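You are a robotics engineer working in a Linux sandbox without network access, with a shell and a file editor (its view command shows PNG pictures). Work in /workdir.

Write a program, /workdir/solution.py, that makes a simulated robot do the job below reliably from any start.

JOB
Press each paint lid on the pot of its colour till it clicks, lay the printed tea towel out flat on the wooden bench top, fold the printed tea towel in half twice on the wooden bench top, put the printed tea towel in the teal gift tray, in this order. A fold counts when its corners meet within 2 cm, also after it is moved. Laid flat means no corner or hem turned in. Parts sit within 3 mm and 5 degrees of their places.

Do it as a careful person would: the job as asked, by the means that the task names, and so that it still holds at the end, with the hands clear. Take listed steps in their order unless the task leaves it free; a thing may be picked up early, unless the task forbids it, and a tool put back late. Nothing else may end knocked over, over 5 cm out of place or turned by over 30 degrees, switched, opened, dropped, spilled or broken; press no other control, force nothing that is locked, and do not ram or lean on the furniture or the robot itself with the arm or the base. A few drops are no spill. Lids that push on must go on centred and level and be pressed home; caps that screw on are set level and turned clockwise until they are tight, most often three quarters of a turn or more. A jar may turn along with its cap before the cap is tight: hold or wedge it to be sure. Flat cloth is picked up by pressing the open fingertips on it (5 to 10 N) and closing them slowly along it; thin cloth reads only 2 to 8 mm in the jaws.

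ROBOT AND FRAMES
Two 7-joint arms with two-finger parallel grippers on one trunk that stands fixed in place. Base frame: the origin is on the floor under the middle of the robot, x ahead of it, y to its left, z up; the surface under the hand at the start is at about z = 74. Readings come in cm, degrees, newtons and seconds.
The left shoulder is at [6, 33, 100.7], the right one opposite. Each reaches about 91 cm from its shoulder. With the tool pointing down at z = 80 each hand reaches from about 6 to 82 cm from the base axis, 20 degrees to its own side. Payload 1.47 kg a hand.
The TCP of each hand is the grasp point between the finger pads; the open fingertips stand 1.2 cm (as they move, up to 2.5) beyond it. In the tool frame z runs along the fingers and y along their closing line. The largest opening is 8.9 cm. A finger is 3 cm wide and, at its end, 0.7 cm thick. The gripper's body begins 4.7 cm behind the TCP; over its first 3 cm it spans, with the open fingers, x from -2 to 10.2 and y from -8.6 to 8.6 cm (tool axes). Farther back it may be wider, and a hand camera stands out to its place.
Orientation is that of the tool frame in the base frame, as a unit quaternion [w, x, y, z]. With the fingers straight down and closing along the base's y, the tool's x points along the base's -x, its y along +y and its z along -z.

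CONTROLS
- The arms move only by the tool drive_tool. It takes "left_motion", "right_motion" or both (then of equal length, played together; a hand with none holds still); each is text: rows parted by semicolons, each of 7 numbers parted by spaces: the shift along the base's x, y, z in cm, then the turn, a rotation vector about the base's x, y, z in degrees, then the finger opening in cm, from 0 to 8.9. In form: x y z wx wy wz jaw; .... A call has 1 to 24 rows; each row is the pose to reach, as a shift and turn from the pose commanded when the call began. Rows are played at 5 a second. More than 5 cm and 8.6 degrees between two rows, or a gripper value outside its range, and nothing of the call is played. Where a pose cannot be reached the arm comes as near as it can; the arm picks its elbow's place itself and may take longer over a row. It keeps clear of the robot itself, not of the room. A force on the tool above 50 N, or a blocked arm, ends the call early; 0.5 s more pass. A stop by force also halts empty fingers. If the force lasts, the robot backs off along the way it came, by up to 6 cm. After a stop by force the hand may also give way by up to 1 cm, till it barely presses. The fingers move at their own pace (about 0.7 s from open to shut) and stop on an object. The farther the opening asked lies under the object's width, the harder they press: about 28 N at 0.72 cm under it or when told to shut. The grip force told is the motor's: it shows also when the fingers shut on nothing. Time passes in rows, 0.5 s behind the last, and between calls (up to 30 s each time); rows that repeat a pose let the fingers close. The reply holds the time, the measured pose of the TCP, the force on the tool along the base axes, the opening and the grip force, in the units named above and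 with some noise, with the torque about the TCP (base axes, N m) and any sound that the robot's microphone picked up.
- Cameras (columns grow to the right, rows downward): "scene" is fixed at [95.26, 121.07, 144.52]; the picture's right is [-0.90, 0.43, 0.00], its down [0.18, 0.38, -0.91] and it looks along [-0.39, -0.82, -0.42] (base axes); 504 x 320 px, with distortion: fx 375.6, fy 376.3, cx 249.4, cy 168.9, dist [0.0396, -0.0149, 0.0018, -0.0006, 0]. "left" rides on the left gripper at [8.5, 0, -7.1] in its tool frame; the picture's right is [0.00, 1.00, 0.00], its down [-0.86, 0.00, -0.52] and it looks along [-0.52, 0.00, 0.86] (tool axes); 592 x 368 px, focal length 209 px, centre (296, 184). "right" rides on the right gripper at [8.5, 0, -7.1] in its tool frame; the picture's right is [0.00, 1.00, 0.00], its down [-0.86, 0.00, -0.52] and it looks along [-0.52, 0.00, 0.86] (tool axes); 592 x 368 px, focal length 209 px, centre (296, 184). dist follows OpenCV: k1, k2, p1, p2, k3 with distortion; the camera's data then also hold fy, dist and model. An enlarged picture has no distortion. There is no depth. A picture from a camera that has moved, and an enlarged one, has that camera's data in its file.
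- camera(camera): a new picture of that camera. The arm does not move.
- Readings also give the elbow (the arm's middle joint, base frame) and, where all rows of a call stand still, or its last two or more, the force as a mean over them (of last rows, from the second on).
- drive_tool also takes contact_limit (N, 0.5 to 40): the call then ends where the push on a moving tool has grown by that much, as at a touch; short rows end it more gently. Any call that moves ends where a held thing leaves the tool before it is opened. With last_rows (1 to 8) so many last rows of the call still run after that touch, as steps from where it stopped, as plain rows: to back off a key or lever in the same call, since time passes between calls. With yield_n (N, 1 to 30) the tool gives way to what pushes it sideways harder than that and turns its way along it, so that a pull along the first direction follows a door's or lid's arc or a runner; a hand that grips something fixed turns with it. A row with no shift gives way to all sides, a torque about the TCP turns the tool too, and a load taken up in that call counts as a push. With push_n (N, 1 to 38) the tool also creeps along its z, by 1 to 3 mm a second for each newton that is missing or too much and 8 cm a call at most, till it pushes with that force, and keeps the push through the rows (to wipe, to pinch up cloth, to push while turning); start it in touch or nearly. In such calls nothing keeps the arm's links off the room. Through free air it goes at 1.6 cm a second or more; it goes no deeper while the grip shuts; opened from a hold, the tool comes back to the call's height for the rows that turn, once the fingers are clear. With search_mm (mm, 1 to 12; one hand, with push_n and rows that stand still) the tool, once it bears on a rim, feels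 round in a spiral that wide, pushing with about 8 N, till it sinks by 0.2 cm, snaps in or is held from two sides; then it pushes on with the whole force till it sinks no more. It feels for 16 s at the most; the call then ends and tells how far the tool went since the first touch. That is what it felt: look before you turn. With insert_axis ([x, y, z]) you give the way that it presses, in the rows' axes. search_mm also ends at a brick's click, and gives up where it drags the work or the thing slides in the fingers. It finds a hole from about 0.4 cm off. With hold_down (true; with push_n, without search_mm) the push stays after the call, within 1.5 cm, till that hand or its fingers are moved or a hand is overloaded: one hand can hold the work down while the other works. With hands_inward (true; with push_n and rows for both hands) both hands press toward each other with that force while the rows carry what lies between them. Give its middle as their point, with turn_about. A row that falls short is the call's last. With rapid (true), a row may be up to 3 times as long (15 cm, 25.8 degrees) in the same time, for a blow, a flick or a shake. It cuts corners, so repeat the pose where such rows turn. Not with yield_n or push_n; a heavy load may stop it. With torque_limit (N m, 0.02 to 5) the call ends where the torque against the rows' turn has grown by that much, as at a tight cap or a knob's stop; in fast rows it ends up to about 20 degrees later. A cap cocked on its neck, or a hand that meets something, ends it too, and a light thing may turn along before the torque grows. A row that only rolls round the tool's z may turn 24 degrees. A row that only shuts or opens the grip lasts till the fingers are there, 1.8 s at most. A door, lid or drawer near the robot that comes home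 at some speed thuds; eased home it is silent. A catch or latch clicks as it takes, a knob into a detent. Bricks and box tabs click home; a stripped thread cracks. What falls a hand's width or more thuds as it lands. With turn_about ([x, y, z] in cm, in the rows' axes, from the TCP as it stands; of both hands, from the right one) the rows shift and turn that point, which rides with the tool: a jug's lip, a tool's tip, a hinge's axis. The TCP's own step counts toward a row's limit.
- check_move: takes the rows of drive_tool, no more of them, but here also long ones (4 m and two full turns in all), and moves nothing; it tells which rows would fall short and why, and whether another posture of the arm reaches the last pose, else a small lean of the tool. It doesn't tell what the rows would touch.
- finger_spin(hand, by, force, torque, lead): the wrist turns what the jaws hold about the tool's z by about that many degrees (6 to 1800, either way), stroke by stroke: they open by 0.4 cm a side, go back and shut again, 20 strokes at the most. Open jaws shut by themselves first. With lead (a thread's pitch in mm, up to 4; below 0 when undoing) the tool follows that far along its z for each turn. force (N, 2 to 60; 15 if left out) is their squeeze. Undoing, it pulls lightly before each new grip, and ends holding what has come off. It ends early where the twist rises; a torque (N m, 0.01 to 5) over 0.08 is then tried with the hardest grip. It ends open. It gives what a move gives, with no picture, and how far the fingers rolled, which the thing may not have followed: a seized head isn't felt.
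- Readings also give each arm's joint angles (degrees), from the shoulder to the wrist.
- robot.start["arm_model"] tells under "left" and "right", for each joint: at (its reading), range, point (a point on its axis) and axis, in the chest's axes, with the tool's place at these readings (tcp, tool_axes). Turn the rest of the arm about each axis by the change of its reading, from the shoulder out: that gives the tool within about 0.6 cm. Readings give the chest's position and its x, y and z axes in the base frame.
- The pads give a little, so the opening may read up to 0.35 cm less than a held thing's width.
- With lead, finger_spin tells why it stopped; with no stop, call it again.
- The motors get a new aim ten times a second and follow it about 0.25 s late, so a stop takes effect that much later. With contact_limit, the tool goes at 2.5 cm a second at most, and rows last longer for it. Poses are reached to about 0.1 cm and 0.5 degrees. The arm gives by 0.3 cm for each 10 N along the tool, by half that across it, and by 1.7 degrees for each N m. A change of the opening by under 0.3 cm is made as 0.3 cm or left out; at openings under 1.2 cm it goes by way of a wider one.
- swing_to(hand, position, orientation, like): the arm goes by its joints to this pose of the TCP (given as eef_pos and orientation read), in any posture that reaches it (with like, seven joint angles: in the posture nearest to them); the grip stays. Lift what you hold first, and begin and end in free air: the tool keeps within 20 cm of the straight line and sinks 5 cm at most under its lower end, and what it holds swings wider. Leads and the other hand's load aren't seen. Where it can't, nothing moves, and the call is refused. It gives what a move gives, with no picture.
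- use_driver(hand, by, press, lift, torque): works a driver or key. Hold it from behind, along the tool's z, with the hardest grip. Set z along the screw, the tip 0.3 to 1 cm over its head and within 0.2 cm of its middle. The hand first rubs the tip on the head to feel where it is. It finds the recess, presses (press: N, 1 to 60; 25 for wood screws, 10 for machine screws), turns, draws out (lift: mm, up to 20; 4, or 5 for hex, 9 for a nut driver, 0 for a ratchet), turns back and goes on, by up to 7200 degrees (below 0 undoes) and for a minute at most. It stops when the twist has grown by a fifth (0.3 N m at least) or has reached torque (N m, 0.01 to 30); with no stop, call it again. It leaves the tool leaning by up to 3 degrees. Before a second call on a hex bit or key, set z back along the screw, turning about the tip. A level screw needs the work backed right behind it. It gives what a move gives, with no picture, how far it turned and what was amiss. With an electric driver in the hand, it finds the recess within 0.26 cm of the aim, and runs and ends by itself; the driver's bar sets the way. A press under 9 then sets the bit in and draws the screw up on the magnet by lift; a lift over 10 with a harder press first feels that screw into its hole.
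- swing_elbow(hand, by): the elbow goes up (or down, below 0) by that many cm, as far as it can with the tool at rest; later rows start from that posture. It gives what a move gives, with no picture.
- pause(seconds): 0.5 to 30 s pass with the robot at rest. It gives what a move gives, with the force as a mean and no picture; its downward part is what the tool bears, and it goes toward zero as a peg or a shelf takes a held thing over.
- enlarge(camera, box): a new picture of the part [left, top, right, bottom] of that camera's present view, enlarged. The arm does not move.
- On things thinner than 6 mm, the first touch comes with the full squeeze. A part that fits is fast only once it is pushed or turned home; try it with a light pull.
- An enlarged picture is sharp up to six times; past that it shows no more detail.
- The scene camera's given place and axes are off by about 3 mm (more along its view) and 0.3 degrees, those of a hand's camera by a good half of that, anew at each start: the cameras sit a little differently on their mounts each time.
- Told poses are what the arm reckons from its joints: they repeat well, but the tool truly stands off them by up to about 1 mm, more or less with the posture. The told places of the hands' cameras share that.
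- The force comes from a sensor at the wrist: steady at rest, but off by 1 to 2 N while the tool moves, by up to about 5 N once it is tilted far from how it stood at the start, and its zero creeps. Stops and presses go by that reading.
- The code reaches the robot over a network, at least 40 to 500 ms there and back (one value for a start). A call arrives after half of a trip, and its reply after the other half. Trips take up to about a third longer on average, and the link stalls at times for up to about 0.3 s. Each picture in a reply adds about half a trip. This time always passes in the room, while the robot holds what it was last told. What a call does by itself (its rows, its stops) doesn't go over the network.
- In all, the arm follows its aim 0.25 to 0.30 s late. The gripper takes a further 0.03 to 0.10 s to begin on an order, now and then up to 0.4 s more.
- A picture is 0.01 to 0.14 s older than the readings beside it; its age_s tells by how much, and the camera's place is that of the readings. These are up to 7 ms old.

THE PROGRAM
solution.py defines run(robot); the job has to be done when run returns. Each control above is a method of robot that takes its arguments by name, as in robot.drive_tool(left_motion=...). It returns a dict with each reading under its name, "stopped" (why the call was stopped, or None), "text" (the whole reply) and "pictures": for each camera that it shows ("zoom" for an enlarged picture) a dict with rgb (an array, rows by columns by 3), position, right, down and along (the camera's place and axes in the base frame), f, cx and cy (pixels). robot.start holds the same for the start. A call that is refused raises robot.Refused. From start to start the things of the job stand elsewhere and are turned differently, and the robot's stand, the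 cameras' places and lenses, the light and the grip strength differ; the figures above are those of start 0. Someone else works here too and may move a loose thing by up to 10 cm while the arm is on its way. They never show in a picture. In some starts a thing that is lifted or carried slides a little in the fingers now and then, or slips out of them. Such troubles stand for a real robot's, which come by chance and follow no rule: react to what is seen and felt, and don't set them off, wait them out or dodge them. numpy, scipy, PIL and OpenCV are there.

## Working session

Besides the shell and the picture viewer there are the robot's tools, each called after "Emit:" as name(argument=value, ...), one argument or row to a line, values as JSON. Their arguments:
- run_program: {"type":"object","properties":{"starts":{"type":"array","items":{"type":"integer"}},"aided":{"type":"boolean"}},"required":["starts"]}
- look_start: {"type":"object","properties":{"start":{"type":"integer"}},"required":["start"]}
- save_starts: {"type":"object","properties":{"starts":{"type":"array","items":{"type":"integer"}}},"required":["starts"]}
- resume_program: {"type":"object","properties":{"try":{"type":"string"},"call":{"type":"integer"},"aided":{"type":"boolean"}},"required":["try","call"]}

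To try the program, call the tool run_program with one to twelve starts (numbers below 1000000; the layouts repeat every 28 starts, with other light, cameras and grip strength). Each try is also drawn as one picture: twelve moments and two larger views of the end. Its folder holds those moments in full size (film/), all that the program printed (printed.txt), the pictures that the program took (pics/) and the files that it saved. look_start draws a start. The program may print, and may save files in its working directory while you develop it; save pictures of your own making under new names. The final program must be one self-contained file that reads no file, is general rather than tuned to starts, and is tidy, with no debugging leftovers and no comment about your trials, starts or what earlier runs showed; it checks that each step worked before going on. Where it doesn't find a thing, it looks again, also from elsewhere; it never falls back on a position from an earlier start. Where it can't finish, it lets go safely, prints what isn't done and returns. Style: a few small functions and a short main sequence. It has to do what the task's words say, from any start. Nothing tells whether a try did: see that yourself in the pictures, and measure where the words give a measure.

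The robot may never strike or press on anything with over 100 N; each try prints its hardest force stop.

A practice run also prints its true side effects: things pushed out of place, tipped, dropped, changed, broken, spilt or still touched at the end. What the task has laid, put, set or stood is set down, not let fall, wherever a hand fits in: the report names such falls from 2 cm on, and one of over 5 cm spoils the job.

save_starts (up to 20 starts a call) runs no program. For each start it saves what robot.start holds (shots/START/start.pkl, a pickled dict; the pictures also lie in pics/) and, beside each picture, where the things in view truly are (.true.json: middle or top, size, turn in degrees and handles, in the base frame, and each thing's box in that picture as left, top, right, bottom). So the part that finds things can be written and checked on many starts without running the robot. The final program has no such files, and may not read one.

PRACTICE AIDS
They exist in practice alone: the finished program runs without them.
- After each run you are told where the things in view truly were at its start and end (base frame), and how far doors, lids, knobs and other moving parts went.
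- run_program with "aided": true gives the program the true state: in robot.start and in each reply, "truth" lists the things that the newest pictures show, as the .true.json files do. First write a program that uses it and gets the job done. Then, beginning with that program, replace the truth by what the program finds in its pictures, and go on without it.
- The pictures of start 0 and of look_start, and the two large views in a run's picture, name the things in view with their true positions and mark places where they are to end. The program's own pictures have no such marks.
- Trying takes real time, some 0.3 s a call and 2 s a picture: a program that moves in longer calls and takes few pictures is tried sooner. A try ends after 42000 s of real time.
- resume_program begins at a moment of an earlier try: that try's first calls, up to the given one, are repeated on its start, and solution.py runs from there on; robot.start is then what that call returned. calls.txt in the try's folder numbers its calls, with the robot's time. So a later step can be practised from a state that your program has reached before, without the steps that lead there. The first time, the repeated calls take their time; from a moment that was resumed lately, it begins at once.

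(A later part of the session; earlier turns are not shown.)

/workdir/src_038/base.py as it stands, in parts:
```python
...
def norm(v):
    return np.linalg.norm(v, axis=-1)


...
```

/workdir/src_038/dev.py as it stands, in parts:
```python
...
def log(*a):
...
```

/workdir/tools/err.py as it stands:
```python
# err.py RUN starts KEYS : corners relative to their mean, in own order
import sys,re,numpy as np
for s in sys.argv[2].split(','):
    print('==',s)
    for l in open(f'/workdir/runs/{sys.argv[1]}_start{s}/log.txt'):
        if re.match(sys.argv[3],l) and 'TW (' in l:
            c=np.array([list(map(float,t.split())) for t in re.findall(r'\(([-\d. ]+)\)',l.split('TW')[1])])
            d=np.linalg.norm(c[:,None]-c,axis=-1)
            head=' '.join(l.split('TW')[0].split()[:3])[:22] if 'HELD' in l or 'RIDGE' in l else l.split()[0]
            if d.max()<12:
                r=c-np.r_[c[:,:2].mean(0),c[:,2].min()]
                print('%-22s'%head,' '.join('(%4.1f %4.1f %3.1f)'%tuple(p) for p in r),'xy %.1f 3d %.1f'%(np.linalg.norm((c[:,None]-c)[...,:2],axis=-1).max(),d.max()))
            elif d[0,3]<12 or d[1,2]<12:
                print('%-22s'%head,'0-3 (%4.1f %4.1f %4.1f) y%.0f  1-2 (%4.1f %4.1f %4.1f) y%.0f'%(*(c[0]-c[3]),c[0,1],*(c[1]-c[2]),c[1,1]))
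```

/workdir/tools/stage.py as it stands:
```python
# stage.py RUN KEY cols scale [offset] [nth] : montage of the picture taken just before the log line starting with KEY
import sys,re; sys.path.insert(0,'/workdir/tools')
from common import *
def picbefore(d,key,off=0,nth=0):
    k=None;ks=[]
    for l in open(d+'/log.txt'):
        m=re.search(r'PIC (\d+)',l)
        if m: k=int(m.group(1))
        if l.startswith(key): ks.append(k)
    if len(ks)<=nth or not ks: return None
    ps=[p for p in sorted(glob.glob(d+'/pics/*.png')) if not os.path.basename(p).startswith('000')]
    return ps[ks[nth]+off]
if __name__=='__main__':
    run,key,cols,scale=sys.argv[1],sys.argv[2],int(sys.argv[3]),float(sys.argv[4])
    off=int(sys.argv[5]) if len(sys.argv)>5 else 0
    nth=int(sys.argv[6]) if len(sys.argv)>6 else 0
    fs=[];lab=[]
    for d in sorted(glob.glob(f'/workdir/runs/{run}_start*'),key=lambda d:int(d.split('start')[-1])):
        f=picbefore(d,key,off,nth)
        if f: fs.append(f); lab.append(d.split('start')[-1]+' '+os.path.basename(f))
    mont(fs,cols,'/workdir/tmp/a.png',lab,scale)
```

```bash
cd /workdir && python tools/err.py 038 365,368,371,377,384,388,389,391,393,396,399,405 "FOLDED|SHUT|HELD|DOWN|LOOSE|LAID|HUNG|END " | cut -c1-200
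```

```text
== 365
DOWN                   0-3 ( 3.0 -0.6 -1.4) y-28  1-2 ( 2.2  1.9 -0.6) y6
LOOSE                  0-3 ( 0.5 -0.4 -0.5) y-28  1-2 ( 0.2  0.3 -0.1) y6
LAID                   0-3 ( 0.5 -0.4 -0.5) y-28  1-2 ( 0.2  0.3 -0.1) y6
FOLDED                 0-3 ( 0.5 -0.4 -0.5) y-28  1-2 ( 0.2  0.3 -0.1) y6
SHUT                   0-3 ( 0.7 -0.5 -0.4) y-28  1-2 (-0.2  0.2 -0.7) y5
HELD True 0.23         0-3 ( 0.7 -0.4 -0.5) y-28  1-2 (-0.2  0.3 -0.8) y-1
DOWN                   ( 0.9 -1.0 0.0) (-1.4 -0.1 0.7) (-0.7  0.3 2.2) ( 1.1  0.8 0.7) xy 2.7 3d 3.0
LOOSE                  ( 0.5 -1.0 0.0) (-1.8  0.2 0.7) ( 0.3  0.1 1.3) ( 1.0  0.6 0.2) xy 2.8 3d 2.9
LAID                   ( 0.5 -0.9 0.0) (-1.8  0.3 0.6) ( 0.3  0.1 1.1) ( 1.1  0.5 0.1) xy 2.9 3d 2.9
FOLDED                 ( 0.5 -0.9 0.0) (-1.8  0.3 0.6) ( 0.3  0.1 1.1) ( 1.1  0.5 0.1) xy 2.9 3d 2.9
SHUT                   ( 0.5 -1.0 0.0) (-1.6  0.5 0.7) ( 0.2  0.0 1.0) ( 1.0  0.4 0.1) xy 2.6 3d 2.7
HELD True 0.47         ( 0.5 -0.9 0.0) (-1.7  0.4 0.6) ( 0.2  0.0 1.1) ( 1.0  0.4 0.1) xy 2.6 3d 2.6
HUNG                   (-1.2 -0.2 0.0) ( 0.6 -1.0 2.7) ( 0.2 -0.2 1.1) ( 0.3  1.3 1.8) xy 2.3 3d 3.3
DOWN                   ( 0.9 -0.4 0.0) (-0.9 -0.7 0.9) ( 0.3  0.0 0.7) (-0.2  1.0 0.0) xy 1.8 3d 2.0
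LOOSE                  ( 0.9 -0.4 0.0) (-0.9 -0.6 0.8) ( 0.3  0.1 0.7) (-0.3  1.0 0.0) xy 1.8 3d 2.0
LAID                   ( 0.9 -0.4 0.0) (-0.9 -0.6 0.8) ( 0.3  0.1 0.7) (-0.3  1.0 0.0) xy 1.8 3d 2.0
END                    ( 0.9 -0.4 0.0) (-0.9 -0.6 0.8) ( 0.3  0.1 0.7) (-0.3  1.0 0.0) xy 1.8 3d 2.0
== 368
DOWN                   0-3 ( 2.5 -0.5  0.7) y-31  1-2 ( 2.2  0.5  0.5) y3
LOOSE                  0-3 ( 2.4 -0.9 -0.3) y-31  1-2 ( 0.0  0.1 -0.2) y3
LAID                   0-3 ( 2.4 -0.9 -0.3) y-31  1-2 ( 0.0  0.1 -0.2) y3
FOLDED                 0-3 ( 2.4 -0.9 -0.3) y-31  1-2 ( 0.0  0.1 -0.2) y3
SHUT                   0-3 ( 2.4 -1.1 -0.1) y-31  1-2 ( 0.0  0.0 -0.3) y2
HELD True 0.19         0-3 ( 2.4 -1.1 -0.2) y-31  1-2 (-0.1  0.1 -0.2) y-4
DOWN                   ( 1.5 -0.1 0.2) (-0.2 -0.6 1.8) (-0.2 -0.2 2.1) (-1.0  0.9 0.0) xy 2.8 3d 2.8
LOOSE                  ( 1.0 -0.0 0.2) (-0.4 -0.6 1.1) ( 0.7 -0.3 1.1) (-1.4  1.0 0.0) xy 2.6 3d 2.7
LAID                   ( 1.0 -0.0 0.2) (-0.4 -0.6 1.1) ( 0.7 -0.3 1.1) (-1.4  1.0 0.0) xy 2.6 3d 2.7
FOLDED                 ( 1.0 -0.0 0.2) (-0.4 -0.6 1.1) ( 0.7 -0.3 1.1) (-1.4  1.0 0.0) xy 2.6 3d 2.7
SHUT                   ( 1.2  0.0 0.4) (-0.1 -0.6 1.3) ( 0.0 -0.4 1.3) (-1.1  0.9 0.0) xy 2.5 3d 2.5
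HELD True 0.38         ( 1.7 -3.3 0.0) (-0.5  0.5 3.8) (-0.4  0.7 3.8) (-0.9  2.0 2.1) xy 5.9 3d 6.3
DOWN                   ( 1.1 -0.1 0.5) (-0.2 -0.5 1.6) (-0.1 -0.3 1.6) (-0.7  1.0 0.0) xy 2.1 3d 2.2
LOOSE                  ( 0.7 -0.2 0.0) (-0.2 -0.5 1.3) ( 0.7 -0.2 1.4) (-1.1  1.0 0.1) xy 2.2 3d 2.5
LAID                   ( 0.6 -0.3 0.0) (-0.2 -0.5 1.2) ( 0.9 -0.3 0.9) (-1.2  1.2 0.2) xy 2.6 3d 2.7
FOLDED                 ( 0.6 -0.3 0.0) (-0.2 -0.5 1.2) ( 0.9 -0.3 0.9) (-1.2  1.2 0.2) xy 2.6 3d 2.7
SHUT                   ( 0.5 -0.5 0.0) ( 0.2  0.0 1.4) ( 0.7 -0.6 0.9) (-1.4  1.0 0.2) xy 2.6 3d 2.7
HELD True 0.48         ( 0.5 -0.6 0.0) ( 0.2  0.1 1.4) ( 0.6 -0.6 1.1) (-1.5  0.9 0.2) xy 2.6 3d 2.7
HUNG                   (-1.0 -0.2 0.0) ( 0.9  0.6 2.1) ( 0.5  0.6 0.5) (-0.4 -1.0 1.5) xy 2.1 3d 3.0
DOWN                   ( 1.0 -0.1 0.0) (-0.6  1.0 1.5) ( 0.7  0.6 1.2) (-1.0 -1.4 0.3) xy 2.5 3d 2.7
LOOSE                  ( 1.0 -0.1 0.0) (-0.6  1.0 1.5) ( 0.7  0.6 1.2) (-1.0 -1.4 0.3) xy 2.5 3d 2.7
LAID                   ( 1.0 -0.1 0.0) (-0.6  1.0 1.5) ( 0.7  0.6 1.2) (-1.0 -1.4 0.3) xy 2.5 3d 2.7
END                    ( 1.0 -0.1 0.0) (-0.6  1.0 1.5) ( 0.7  0.6 1.2) (-1.0 -1.4 0.3) xy 2.5 3d 2.7
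== 371
DOWN                   0-3 (-3.0 -1.4  2.0) y-14  1-2 (-2.0  1.1  2.2) y-46
LOOSE                  0-3 ( 1.6 -1.1  0.8) y-14  1-2 ( 0.4 -0.3 -0.1) y-47
LAID                   0-3 ( 1.6 -1.1  0.8) y-14  1-2 ( 0.4 -0.3 -0.1) y-47
FOLDED                 0-3 ( 1.6 -1.1  0.8) y-14  1-2 ( 0.4 -0.3 -0.1) y-47
SHUT                   0-3 ( 0.1 -1.5  0.1) y-14  1-2 ( 0.4 -0.1  0.0) y-47
HELD False 0.0         0-3 ( 1.6 -0.3  0.8) y-13  1-2 ( 0.4  0.0  0.1) y-47
== 377
DOWN                   0-3 ( 2.6  0.5  0.0) y-17  1-2 ( 2.4  0.1  0.5) y17
LOOSE                  0-3 ( 0.2  0.2 -0.4) y-17  1-2 ( 0.1 -0.3 -0.3) y17
LAID                   0-3 ( 0.2  0.2 -0.4) y-17  1-2 ( 0.1 -0.3 -0.3) y17
FOLDED                 0-3 ( 0.2  0.2 -0.4) y-17  1-2 ( 0.1 -0.3 -0.3) y17
SHUT                   0-3 ( 0.2  0.1 -0.3) y-18  1-2 ( 0.2 -0.4 -0.7) y17
HELD True 0.23         0-3 ( 0.3  0.2 -0.3) y-18  1-2 ( 0.1 -0.1 -0.5) y10
DOWN                   ( 1.0 -1.1 0.0) (-0.8  1.0 1.3) (-0.7  1.2 1.9) ( 0.6 -1.2 0.4) xy 2.9 3d 3.4
LOOSE                  ( 0.1 -1.1 0.1) (-0.7  0.9 0.0) ( 0.7  1.6 0.4) (-0.1 -1.2 0.4) xy 2.9 3d 2.9
LAID                   (-0.4 -1.3 0.2) ( 0.3  0.9 0.1) ( 0.5  1.8 0.0) (-0.4 -1.3 0.3) xy 3.2 3d 3.2
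FOLDED                 (-0.4 -1.3 0.2) ( 0.3  0.9 0.1) ( 0.5  1.8 0.0) (-0.4 -1.3 0.3) xy 3.2 3d 3.2
SHUT                   (-0.4 -1.6 0.1) ( 0.4  1.3 0.1) ( 0.5  1.8 0.0) (-0.5 -1.5 0.3) xy 3.5 3d 3.5
HELD False 0.23        (-0.5 -1.8 0.2) ( 0.6  1.8 0.1) ( 0.4  1.7 0.0) (-0.5 -1.7 0.4) xy 3.9 3d 3.9
SHUT                   (-0.5 -1.7 0.1) ( 0.6  1.7 0.1) ( 0.5  1.4 0.0) (-0.5 -1.4 0.3) xy 3.5 3d 3.5
HELD True 0.32         (-0.5 -1.7 0.3) ( 0.5  1.7 0.1) ( 0.4  1.6 0.0) (-0.5 -1.5 0.5) xy 3.5 3d 3.5
HUNG                   (-0.8  0.2 0.0) ( 0.4  0.8 3.7) (-0.4 -0.8 0.8) ( 0.6 -0.1 0.6) xy 1.8 3d 3.9
DOWN                   ( 0.4  0.5 0.2) (-1.7  0.0 0.2) ( 0.6 -1.0 0.0) ( 0.7  0.3 0.5) xy 2.5 3d 2.5
LOOSE                  ( 0.4  0.6 0.3) (-1.6  0.1 0.2) ( 0.6 -0.9 0.0) ( 0.6  0.3 0.5) xy 2.5 3d 2.5
LAID                   ( 0.4  0.6 0.3) (-1.6  0.1 0.2) ( 0.6 -0.9 0.0) ( 0.6  0.3 0.5) xy 2.5 3d 2.5
END                    ( 0.4  0.6 0.3) (-1.6  0.1 0.2) ( 0.6 -0.9 0.0) ( 0.6  0.3 0.5) xy 2.5 3d 2.5
== 384
DOWN                   0-3 ( 5.0 -1.4 -3.3) y-29  1-2 ( 2.8  0.5 -0.7) y5
LOOSE                  0-3 ( 1.5 -0.7 -0.4) y-29  1-2 ( 0.8  0.0  1.1) y6
LAID                   0-3 ( 1.5 -0.7 -0.4) y-29  1-2 ( 0.8  0.0  1.1) y6
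FOLDED                 0-3 ( 1.5 -0.7 -0.4) y-29  1-2 ( 0.8  0.0  1.1) y6
SHUT                   0-3 ( 1.5 -0.6 -0.4) y-29  1-2 ( 0.2  0.0  0.9) y5
HELD False 0.15        0-3 ( 1.5 -0.6 -0.4) y-29  1-2 ( 1.2  7.9 -2.4) y6
SHUT                   0-3 ( 1.4 -0.6 -0.4) y-28  1-2 ( 0.2 -0.1  0.7) y6
HELD True 0.25         0-3 ( 1.4 -0.6 -0.4) y-28  1-2 ( 0.2  0.0  0.7) y-1
== 388
DOWN                   0-3 ( 2.1 -0.7 -0.8) y-29  1-2 ( 2.7  1.5 -1.5) y6
LOOSE                  0-3 ( 0.8 -0.1  0.4) y-29  1-2 (-0.2  0.9 -0.1) y6
LAID                   0-3 ( 0.8 -0.1  0.4) y-29  1-2 (-0.2  0.9 -0.1) y6
FOLDED                 0-3 ( 0.8 -0.1  0.4) y-29  1-2 (-0.2  0.9 -0.1) y6
SHUT                   0-3 ( 0.6 -0.4  0.2) y-29  1-2 (-0.5  0.5  0.2) y5
HELD False 0.15        0-3 ( 0.6 -0.6  0.3) y-29  1-2 ( 1.2  6.4 -3.0) y5
SHUT                   0-3 ( 0.6 -0.6  0.2) y-29  1-2 (-0.1  0.5 -0.2) y5
HELD True 0.19         0-3 ( 0.7 -0.6  0.3) y-28  1-2 (-0.2  0.2 -0.2) y-1
DOWN                   ( 1.1 -0.2 0.0) (-0.6 -0.4 1.7) (-0.9  0.4 2.1) ( 0.3  0.4 0.1) xy 2.1 3d 3.0
LOOSE                  ( 1.0 -0.1 0.0) (-1.1 -0.9 1.0) (-0.0  0.4 1.8) ( 0.2  0.6 0.2) xy 2.2 3d 2.5
LAID                   ( 1.0 -0.1 0.0) (-1.1 -0.9 1.0) (-0.0  0.4 1.8) ( 0.2  0.6 0.2) xy 2.2 3d 2.5
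FOLDED                 ( 1.0 -0.1 0.0) (-1.1 -0.9 1.0) (-0.0  0.4 1.8) ( 0.2  0.6 0.2) xy 2.2 3d 2.5
== 389
DOWN                   0-3 ( 3.3  0.0 -1.8) y-18  1-2 ( 2.1  0.8  0.7) y16
LOOSE                  0-3 ( 1.2 -0.1  0.7) y-18  1-2 ( 0.0  0.9 -0.1) y16
LAID                   0-3 ( 1.2 -0.1  0.7) y-18  1-2 ( 0.0  0.9 -0.1) y16
FOLDED                 0-3 ( 1.2 -0.1  0.7) y-18  1-2 ( 0.0  0.9 -0.1) y16
SHUT                   0-3 ( 1.4 -0.1  0.7) y-18  1-2 (-0.1  0.7 -0.5) y16
HELD True 0.2          0-3 ( 1.3  0.0  0.7) y-18  1-2 (-0.4  0.3 -0.4) y9
DOWN                   ( 1.3 -0.2 0.1) (-0.8  0.1 1.3) (-0.9  0.4 1.8) ( 0.4 -0.5 0.0) xy 2.3 3d 2.8
LOOSE                  ( 0.8  0.1 0.1) (-0.7 -0.1 0.8) ( 0.2  0.5 0.2) (-0.2 -0.3 0.0) xy 1.5 3d 1.7
LAID                   ( 0.7  0.1 0.0) (-0.6 -0.3 0.7) ( 0.2  0.4 0.2) (-0.2 -0.3 0.0) xy 1.4 3d 1.5
FOLDED                 ( 0.7  0.1 0.0) (-0.6 -0.3 0.7) ( 0.2  0.4 0.2) (-0.2 -0.3 0.0) xy 1.4 3d 1.5
SHUT                   ( 0.7 -0.1 0.0) (-0.3  0.6 0.5) ( 0.1  0.1 0.1) (-0.3 -0.5 0.0) xy 1.2 3d 1.3
== 391
DOWN                   0-3 ( 2.1 -0.7 -2.1) y-31  1-2 ( 2.8  0.9 -0.9) y4
LOOSE                  0-3 (-0.2 -0.1  0.0) y-31  1-2 (-1.6  1.0 -0.1) y4
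LAID                   0-3 (-0.2 -0.1  0.0) y-31  1-2 (-1.6  1.0 -0.1) y4
FOLDED                 0-3 (-0.2 -0.1  0.0) y-31  1-2 (-1.6  1.0 -0.1) y4
SHUT                   0-3 (-0.3 -0.1 -0.1) y-31  1-2 (-1.0  0.8 -0.1) y4
HELD False 0.26        0-3 (-0.3 -0.3  0.1) y-31  1-2 ( 0.3  7.5 -5.1) y4
SHUT                   0-3 (-0.3 -0.3  0.0) y-30  1-2 ( 0.3  1.6 -1.8) y4
HELD True 0.23         0-3 (-0.3 -0.3  0.0) y-30  1-2 (-2.6  7.2 -6.9) y4
DOWN                   0-3 (-1.4 -1.6  0.3) y-12  1-2 (-15.8 16.8 -3.0) y6
LOOSE                  0-3 (-1.7 -1.7  0.2) y-12  1-2 (-18.9 17.8 -0.1) y6
LAID                   0-3 (-1.7 -1.7  0.2) y-12  1-2 (-18.9 17.8 -0.1) y6
FOLDED                 0-3 (-1.7 -1.7  0.2) y-12  1-2 (-18.9 17.8 -0.1) y6
SHUT                   0-3 (-1.0 -2.2  0.0) y-12  1-2 (-16.7 19.4 -0.6) y6
HELD True 0.26         0-3 ( 0.1 -10.0 -4.1) y-12  1-2 (-15.7 13.3 -5.0) y8
DOWN                   0-3 (-1.2 -3.2 -0.9) y-12  1-2 (-16.6 19.7 -0.6) y7
LOOSE                  0-3 (-1.8 -2.1  0.2) y-13  1-2 (-18.3 18.9 -0.6) y7
LAID                   0-3 (-1.8 -1.9  0.2) y-13  1-2 (-18.6 18.8 -0.4) y7
FOLDED                 0-3 (-1.8 -1.9  0.2) y-13  1-2 (-18.6 18.8 -0.4) y7
SHUT                   0-3 (-1.8 -1.9  0.2) y-13  1-2 (-16.9 18.3 -0.6) y6
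== 393
DOWN                   0-3 (-1.4  0.0  0.2) y-27  1-2 (-3.0 -0.1  0.9) y8
LOOSE                  0-3 (-0.7 -0.1 -0.1) y-27  1-2 (-0.7  0.1  1.6) y8
LAID                   0-3 (-0.7 -0.1 -0.1) y-27  1-2 (-0.7  0.1  1.6) y8
FOLDED                 0-3 (-0.7 -0.1 -0.1) y-27  1-2 (-0.7  0.1  1.6) y8
SHUT                   0-3 (-0.6  0.0 -0.1) y-27  1-2 (-0.6  0.0  1.6) y8
HELD False 0.17        0-3 (-0.6  0.0 -0.1) y-26  1-2 (-3.0 -0.6  5.5) y1
SHUT                   0-3 (-0.1  0.2  0.1) y-26  1-2 (-0.3  0.2  1.8) y8
HELD False 0.2         0-3 (-0.1  0.2  0.1) y-26  1-2 (-3.7 -0.4  5.2) y2
SHUT                   0-3 ( 0.5  0.4  0.0) y-25  1-2 ( 0.0  1.1  2.5) y9
HELD True 0.23         0-3 ( 0.5  0.4  0.0) y-26  1-2 (-0.9  0.5  2.5) y2
DOWN                   ( 1.6  0.2 0.0) (-1.2 -0.2 3.6) (-1.4  0.3 0.8) ( 1.0 -0.3 0.0) xy 3.0 3d 4.6
LOOSE                  ( 0.8  0.4 0.0) ( 1.0 -0.3 0.1) (-1.8 -0.0 3.1) ( 0.0 -0.0 0.1) xy 2.8 3d 4.1
LAID                   ( 0.8  0.4 0.0) ( 1.0 -0.3 0.1) (-1.8 -0.0 3.1) ( 0.0 -0.0 0.1) xy 2.8 3d 4.1
FOLDED                 ( 0.8  0.4 0.0) ( 1.0 -0.3 0.1) (-1.8 -0.0 3.1) ( 0.0 -0.0 0.1) xy 2.8 3d 4.1
SHUT                   ( 0.5  0.6 0.4) ( 0.8  0.0 0.5) (-1.3 -0.5 1.7) ( 0.0 -0.2 0.0) xy 2.2 3d 2.5
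HELD True 0.23         ( 0.5 -3.3 0.4) ( 0.9  3.8 4.4) (-1.1  3.4 6.4) (-0.2 -3.8 0.0) xy 7.7 3d 9.7
DOWN                   ( 0.5  0.0 0.0) ( 1.0  0.1 0.0) (-1.2  0.3 1.4) (-0.2 -0.4 0.0) xy 2.2 3d 2.6
LOOSE                  (-0.1 -0.2 0.0) ( 2.0  0.3 0.0) (-1.0  0.6 2.0) (-0.8 -0.7 0.1) xy 3.0 3d 3.6
LAID                   (-1.0 -0.7 0.0) ( 1.9  0.5 0.0) ( 1.1  1.5 0.4) (-1.9 -1.3 0.1) xy 4.2 3d 4.2
FOLDED                 (-1.0 -0.7 0.0) ( 1.9  0.5 0.0) ( 1.1  1.5 0.4) (-1.9 -1.3 0.1) xy 4.2 3d 4.2
SHUT                   (-1.0 -0.9 0.0) ( 1.8  0.6 0.0) ( 1.1  1.6 0.6) (-1.9 -1.5 0.0) xy 4.3 3d 4.4
HELD False 0.23        (-1.1 -0.7 0.0) ( 1.8  0.6 0.0) ( 1.2  1.5 0.3) (-2.0 -1.3 0.1) xy 4.3 3d 4.3
SHUT                   (-1.0 -0.9 0.0) ( 1.7  0.8 0.0) ( 1.1  1.7 0.4) (-1.9 -1.4 0.1) xy 4.3 3d 4.3
HELD False 0.23        (-1.0 -0.9 0.0) ( 1.7  0.7 0.0) ( 1.2  1.6 0.3) (-1.9 -1.4 0.1) xy 4.3 3d 4.3
SHUT                   (-0.9 -0.9 0.0) ( 1.7  0.8 0.0) ( 1.1  1.6 0.5) (-1.9 -1.4 0.0) xy 4.2 3d 4.3
HELD False 0.23        (-1.0 -0.9 0.0) ( 1.8  0.6 0.0) ( 1.2  1.5 0.2) (-2.0 -1.3 0.0) xy 4.3 3d 4.3
== 396
DOWN                   0-3 ( 3.6 -1.2 -3.1) y-32  1-2 ( 2.3  1.1 -1.3) y3
LOOSE                  0-3 ( 0.9 -0.1 -0.2) y-32  1-2 (-0.2  0.9 -0.1) y3
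LAID                   0-3 ( 0.9 -0.1 -0.2) y-32  1-2 (-0.2  0.9 -0.1) y3
FOLDED                 0-3 ( 0.9 -0.1 -0.2) y-32  1-2 (-0.2  0.9 -0.1) y3
SHUT                   0-3 ( 1.0 -0.1 -0.2) y-32  1-2 (-0.3  0.5  0.5) y2
HELD True 0.21         0-3 ( 0.9 -0.2 -0.2) y-32  1-2 (-0.2  0.2  0.5) y-4
DOWN                   ( 1.4 -1.2 0.0) (-1.6  0.2 1.7) (-1.5  0.9 1.2) ( 1.6  0.0 0.0) xy 3.6 3d 3.8
LOOSE                  ( 1.0 -1.5 0.0) (-1.1 -0.3 2.0) (-1.4  1.9 3.2) ( 1.4 -0.2 0.2) xy 4.2 3d 5.2
LAID                   (-2.0 -1.9 0.0) ( 0.5  2.4 1.1) ( 3.5  0.1 0.5) (-1.8 -0.6 0.1) xy 5.9 3d 5.9
FOLDED                 (-2.0 -1.9 0.0) ( 0.5  2.4 1.1) ( 3.5  0.1 0.5) (-1.8 -0.6 0.1) xy 5.9 3d 5.9
SHUT                   (-2.1 -1.8 0.0) ( 0.4  2.4 0.9) ( 3.5  0.1 0.4) (-1.9 -0.5 0.1) xy 5.9 3d 5.9
HELD False 0.25        (-2.2 -1.8 0.0) ( 0.4  2.2 0.5) ( 3.6 -0.1 0.4) (-1.8 -0.4 0.1) xy 6.0 3d 6.1
SHUT                   (-2.2 -2.1 0.0) ( 0.8  2.7 0.6) ( 3.5  0.1 0.3) (-2.0 -0.8 0.1) xy 6.1 3d 6.1
HELD False 0.25        (-2.4 -1.9 0.0) ( 1.0  2.6 0.5) ( 3.5 -0.1 0.3) (-2.0 -0.7 0.1) xy 6.2 3d 6.2
SHUT                   (-2.5 -1.9 0.0) ( 1.0  2.4 0.6) ( 3.5 -0.1 0.3) (-2.1 -0.6 0.1) xy 6.3 3d 6.3
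HELD False 0.29        (-2.5 -1.7 0.0) ( 1.2  2.2 0.7) ( 3.4 -0.2 0.3) (-2.1 -0.3 0.1) xy 6.1 3d 6.1
== 399
DOWN                   0-3 ( 2.8 -0.3 -1.9) y-45  1-2 ( 2.1  1.2 -1.7) y-10
LOOSE                  0-3 ( 0.7 -0.1  0.3) y-44  1-2 ( 0.2  0.3  0.0) y-10
LAID                   0-3 ( 0.7 -0.1  0.3) y-44  1-2 ( 0.2  0.3  0.0) y-10
FOLDED                 0-3 ( 0.7 -0.1  0.3) y-44  1-2 ( 0.2  0.3  0.0) y-10
SHUT                   0-3 ( 0.8 -0.1  0.3) y-44  1-2 ( 0.1  0.2 -0.1) y-11
HELD True 0.26         0-3 ( 0.8 -0.1  0.4) y-44  1-2 (-0.3  0.3  0.0) y-17
DOWN                   ( 1.5 -0.2 0.1) (-1.0 -0.2 2.7) (-1.1  0.6 2.4) ( 0.6 -0.3 0.0) xy 2.7 3d 3.6
LOOSE                  ( 0.6  0.1 0.0) (-0.4 -0.0 0.8) ( 0.1 -0.0 0.7) (-0.3  0.1 0.2) xy 1.0 3d 1.3
LAID                   ( 1.4  0.5 0.1) (-1.2 -0.4 0.4) (-0.5 -0.4 0.3) ( 0.5  0.4 0.0) xy 2.8 3d 2.8
FOLDED                 ( 1.4  0.5 0.1) (-1.2 -0.4 0.4) (-0.5 -0.4 0.3) ( 0.5  0.4 0.0) xy 2.8 3d 2.8
SHUT                   ( 0.7  1.2 0.0) (-0.5 -0.7 0.8) (-0.5 -0.9 0.6) ( 0.3  0.3 0.1) xy 2.4 3d 2.5
HELD True 0.17         ( 1.9 -3.2 0.1) (-1.4  2.9 3.8) (-1.5  3.4 2.4) ( 1.1 -3.2 0.0) xy 7.4 3d 7.9
DOWN                   ( 1.8 -0.0 0.2) (-0.4 -0.7 0.1) (-2.1  0.9 0.0) ( 0.9 -0.1 0.1) xy 4.0 3d 4.0
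LOOSE                  ( 1.6 -0.1 0.1) ( 0.1 -0.3 0.2) (-2.4  0.6 0.0) ( 0.8 -0.1 0.0) xy 4.1 3d 4.1
LAID                   ( 1.5 -0.0 0.0) ( 0.2  0.3 0.4) (-2.1 -0.1 0.2) ( 0.6 -0.1 0.0) xy 3.6 3d 3.6
FOLDED                 ( 1.5 -0.0 0.0) ( 0.2  0.3 0.4) (-2.1 -0.1 0.2) ( 0.6 -0.1 0.0) xy 3.6 3d 3.6
SHUT                   ( 1.4 -0.1 0.0) ( 0.2  0.5 0.4) (-2.1 -0.1 0.4) ( 0.5 -0.2 0.0) xy 3.5 3d 3.5
HELD True 0.33         ( 1.5 -0.1 0.0) ( 0.1  0.5 0.3) (-2.2 -0.2 0.5) ( 0.5 -0.3 0.0) xy 3.6 3d 3.6
HUNG                   (-0.6  0.6 0.0) ( 0.6  0.4 2.2) ( 0.7 -1.2 0.3) (-0.7  0.2 0.3) xy 2.2 3d 2.5
DOWN                   ( 0.3  0.6 0.0) (-1.0  0.4 0.5) ( 0.3 -1.0 1.3) ( 0.5  0.1 0.1) xy 1.9 3d 2.1
LOOSE                  ( 0.2  0.6 0.0) (-1.0  0.3 0.5) ( 0.4 -1.1 1.3) ( 0.5  0.1 0.1) xy 2.0 3d 2.1
LAID                   ( 0.2  0.6 0.0) (-1.0  0.3 0.5) ( 0.4 -1.1 1.3) ( 0.5  0.1 0.1) xy 2.0 3d 2.1
END                    ( 0.2  0.6 0.0) (-1.0  0.3 0.5) ( 0.4 -1.1 1.3) ( 0.5  0.1 0.1) xy 2.0 3d 2.1
== 405
DOWN                   0-3 (-1.5 -0.4 -0.8) y-17  1-2 (-3.2 -0.2  0.9) y17
LOOSE                  0-3 (-0.6 -0.2  0.5) y-17  1-2 (-2.0 -0.6  1.3) y17
LAID                   0-3 (-0.6 -0.2  0.5) y-17  1-2 (-2.0 -0.6  1.3) y17
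FOLDED                 0-3 (-0.6 -0.2  0.5) y-17  1-2 (-2.0 -0.6  1.3) y17
SHUT                   0-3 (-0.6 -0.2  0.5) y-17  1-2 (-0.7  0.1  1.5) y18
HELD False 0.2         0-3 (-0.5 -0.2  0.5) y-17  1-2 (-1.8 -6.7  7.2) y11
SHUT                   0-3 (-0.5 -0.2  0.6) y-16  1-2 (-0.9  0.3  2.0) y18
HELD False 0.2         0-3 (-0.5 -0.2  0.6) y-16  1-2 (-0.3 -6.8  7.7) y11
SHUT                   0-3 (-0.6 -0.1  0.6) y-14  1-2 (-0.1  0.7  1.5) y20
HELD False 0.2         0-3 (-0.5 -0.2  0.6) y-14  1-2 (-0.5 -6.5  7.0) y13
```

```bash
cd /workdir; cat tools/zm.py; python tools/zm.py 038 365,368,377,388,389,396,399 "SHUT:-1:0,HELD:-2:0,DOWN:-2:1,LOOSE:-2:1" 0.62 && echo ok
```

```text
# zm.py RUN starts KEY:off:nth,... scale : rows = starts
import sys; sys.path.insert(0,'/workdir/tools')
from stage import *
run,starts,keys,scale=sys.argv[1:5]
ims=[];lab=[]
for s in starts.split(','):
    for k in keys.split(','):
        a=k.split(':'); f=picbefore(f'/workdir/runs/{run}_start{s}',a[0],*map(int,a[1:]))
        im=cv2.imread(f) if f else np.zeros((368,592,3),np.uint8)
        im=cv2.resize(im,(592,368))
        if len(sys.argv)>5:
            l,t,r,b=map(int,sys.argv[5].split(',')); im=im[t:b,l:r]
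        ims.append(im); lab.append(s+' '+k)
mont(ims,len(keys.split(',')),'/workdir/tmp/a.png',lab,float(scale))
ok
```

View /workdir/tmp/a.png

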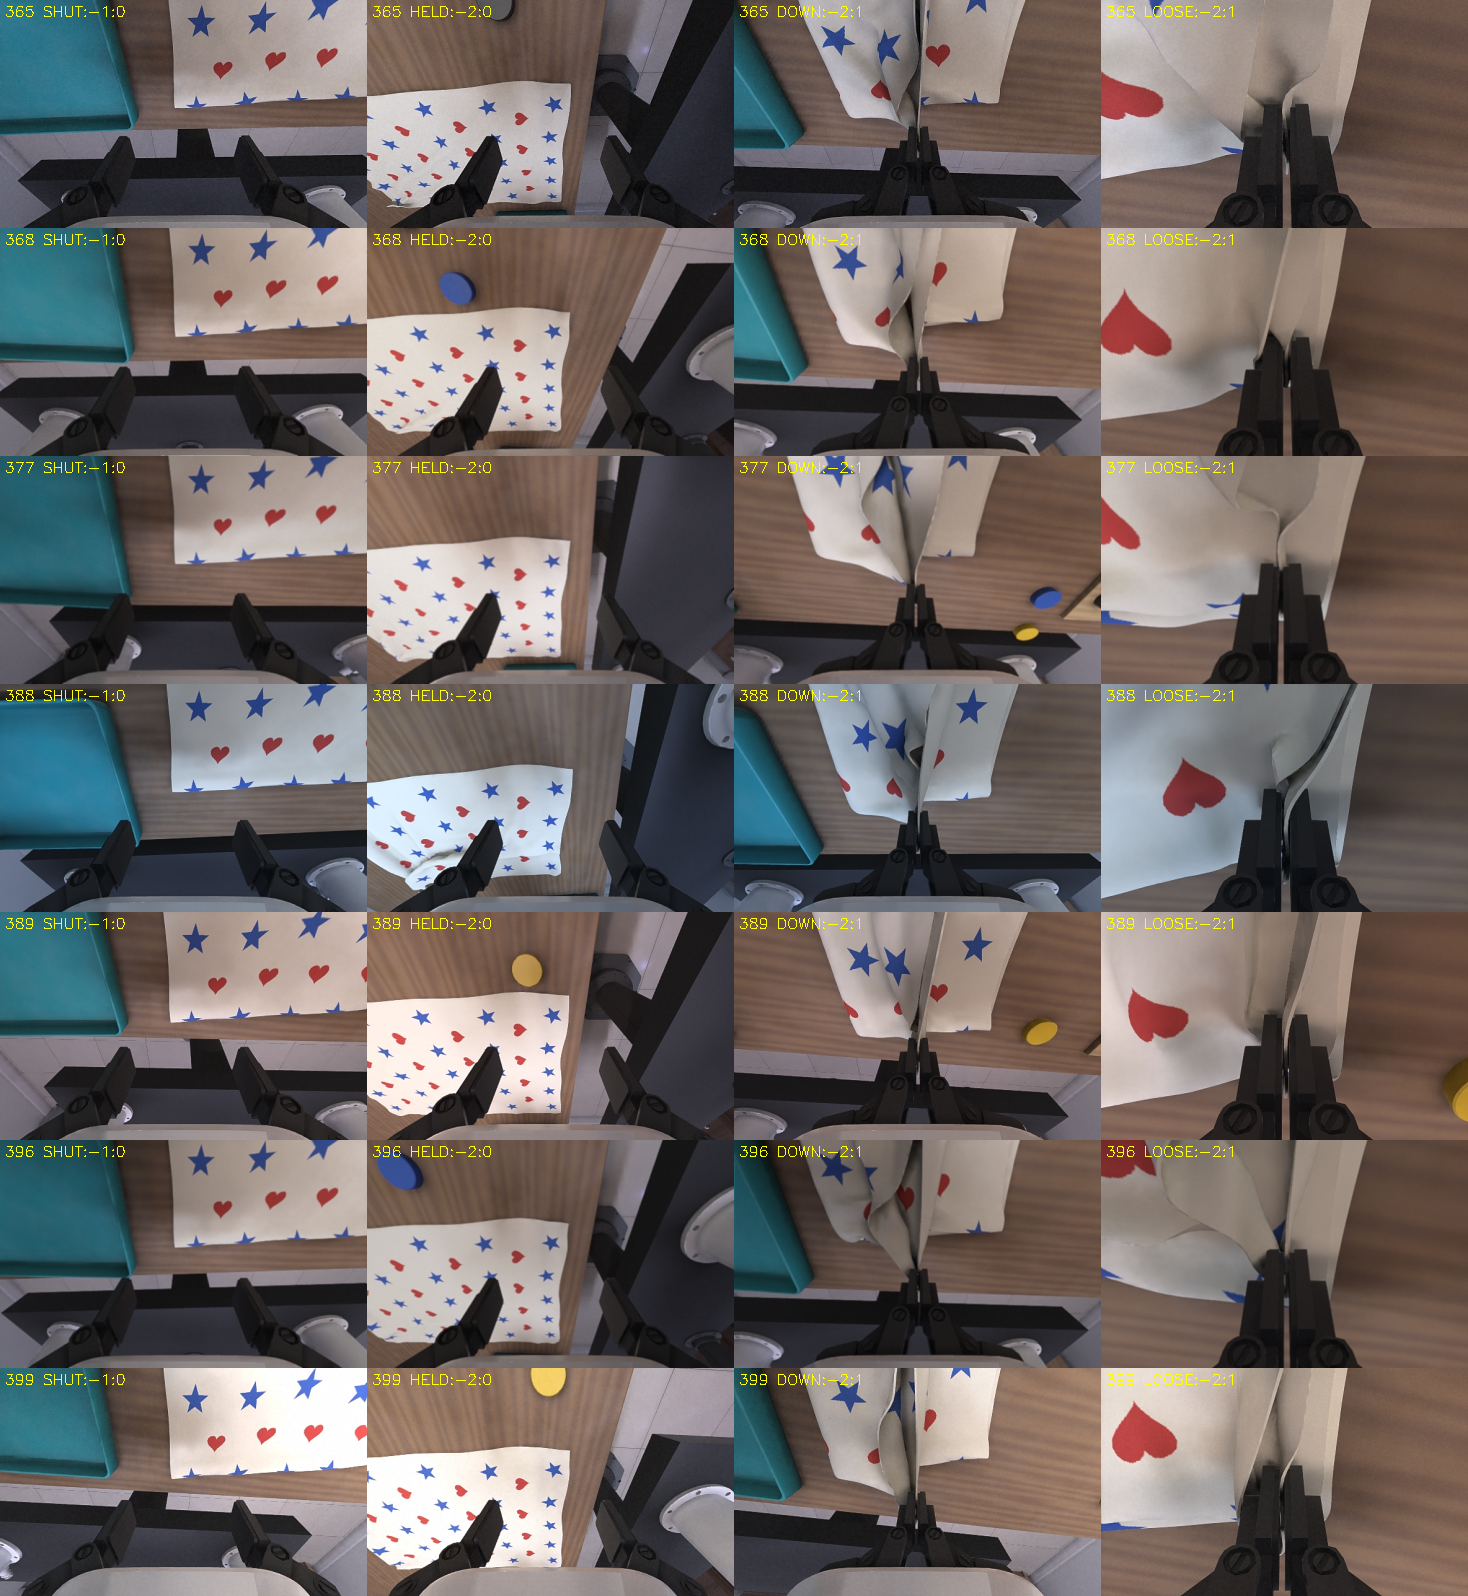

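```bash
cd /workdir && python tools/zm.py 038 365,368,377,388,389,396,399 "SHUT:0:0,DOWN:-1:1,LOOSE:-1:1,FOLDED:0:1" 0.62 && echo ok
```

```text
ok
```

View /workdir/tmp/a.png

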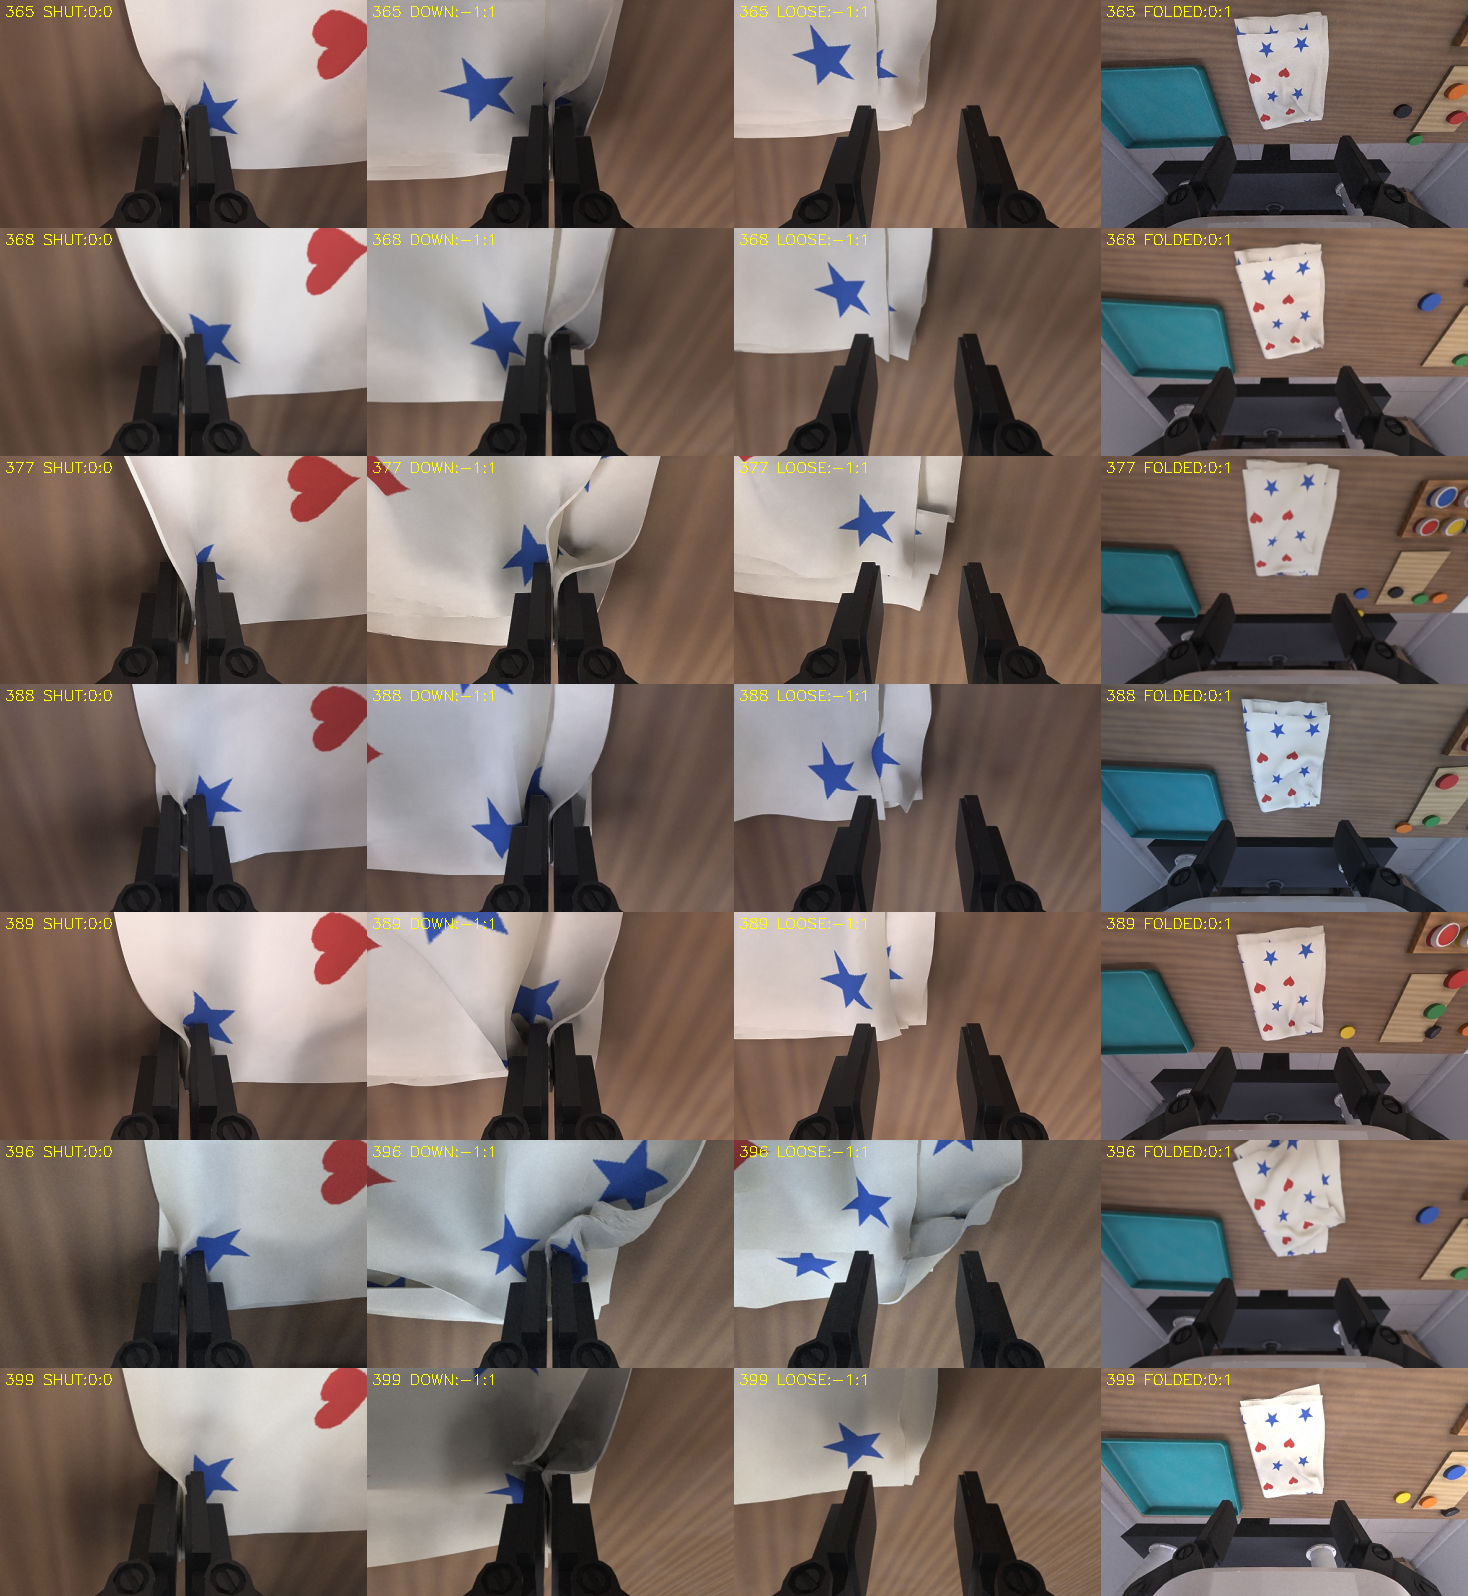

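```bash
cd /workdir && cat > tools/f2.py <<'E'
# f2.py RUN.. : fold-1 offsets (B-T, outward positive) and fold-2 corners by layer
import sys,re,glob,numpy as np
def tw(l): return np.array([list(map(float,t.split())) for t in re.findall(r'\(([-\d. ]+)\)',l.split('TW')[1])])
def f(v): return '('+' '.join('%4.1f'%x for x in v)+')'
for run in sys.argv[1:]:
    for d in sorted(glob.glob(f'/workdir/runs/{run}_start*'),key=lambda d:int(d.split('start')[1])):
        L=open(d+'/log.txt').read().split('\n')
        var=[l for l in L if l.startswith('VARIANT')]
        flat=[i for i,l in enumerate(L) if l.startswith('VIEW_flat')]
        if not flat: continue
        c=tw(L[flat[-1]]); m=c.mean(0)
        # L1 far right, L2 near right, L3 near left, L4 far left
        o=[int(np.argmax((c-m)[:,:2]@v)) for v in ((1,-1),(-1,-1),(-1,1),(1,1))]
        out=[d.split('/')[-1], 'z'+f(c[o,2])]
        n=0
        for l in L[flat[-1]:]:
            if l.startswith('HELD'): out.append('%s%s/%s'%(l.split()[1][0],*l.split()[2:4]))
            if l.startswith(('LOOSE','END ')) and 'TW (' in l:
                c=tw(l)[o]; n+=1
                if n==1: out.append('F1 R'+f((c[0]-c[1])[:2]*(1,-1))+' L'+f((c[3]-c[2])[:2])+' z'+f(c[:,2]))
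                elif n==2:
                    r=c-np.r_[c[:,:2].mean(0),0]; r[:,1]*=-1
                    out.append('\n      F2 '+' '.join(f(p) for p in r)+' xy %.1f 3d %.1f'%(np.linalg.norm((c[:,None]-c)[...,:2],axis=-1).max(),np.linalg.norm(c[:,None]-c,axis=-1).max()))
        if n>=1:
            g=re.findall(r'Grip\(yaw=\d+, inset=([\d.]+), depth=([\d.]+), skew=(\d+)',var[0])[:2] if var else ''
            print(*out,g)
E
python tools/f2.py 030 034 037 038
```

```text
Traceback (most recent call last):
  File "/workdir/tools/f2.py", line 11, in <module>
    c=tw(L[flat[-1]]); m=c.mean(0)
  File "/workdir/tools/f2.py", line 3, in tw
    def tw(l): return np.array([list(map(float,t.split())) for t in re.findall(r'\(([-\d. ]+)\)',l.split('TW')[1])])
                      ~~~~~~~~^^^^^^^^^^^^^^^^^^^^^^^^^^^^^^^^^^^^^^^^^^^^^^^^^^^^^^^^^^^^^^^^^^^^^^^^^^^^^^^^^^^^^^
ValueError: setting an array element with a sequence. The requested array has an inhomogeneous shape after 1 dimensions. The detected shape was (8,) + inhomogeneous part.
```

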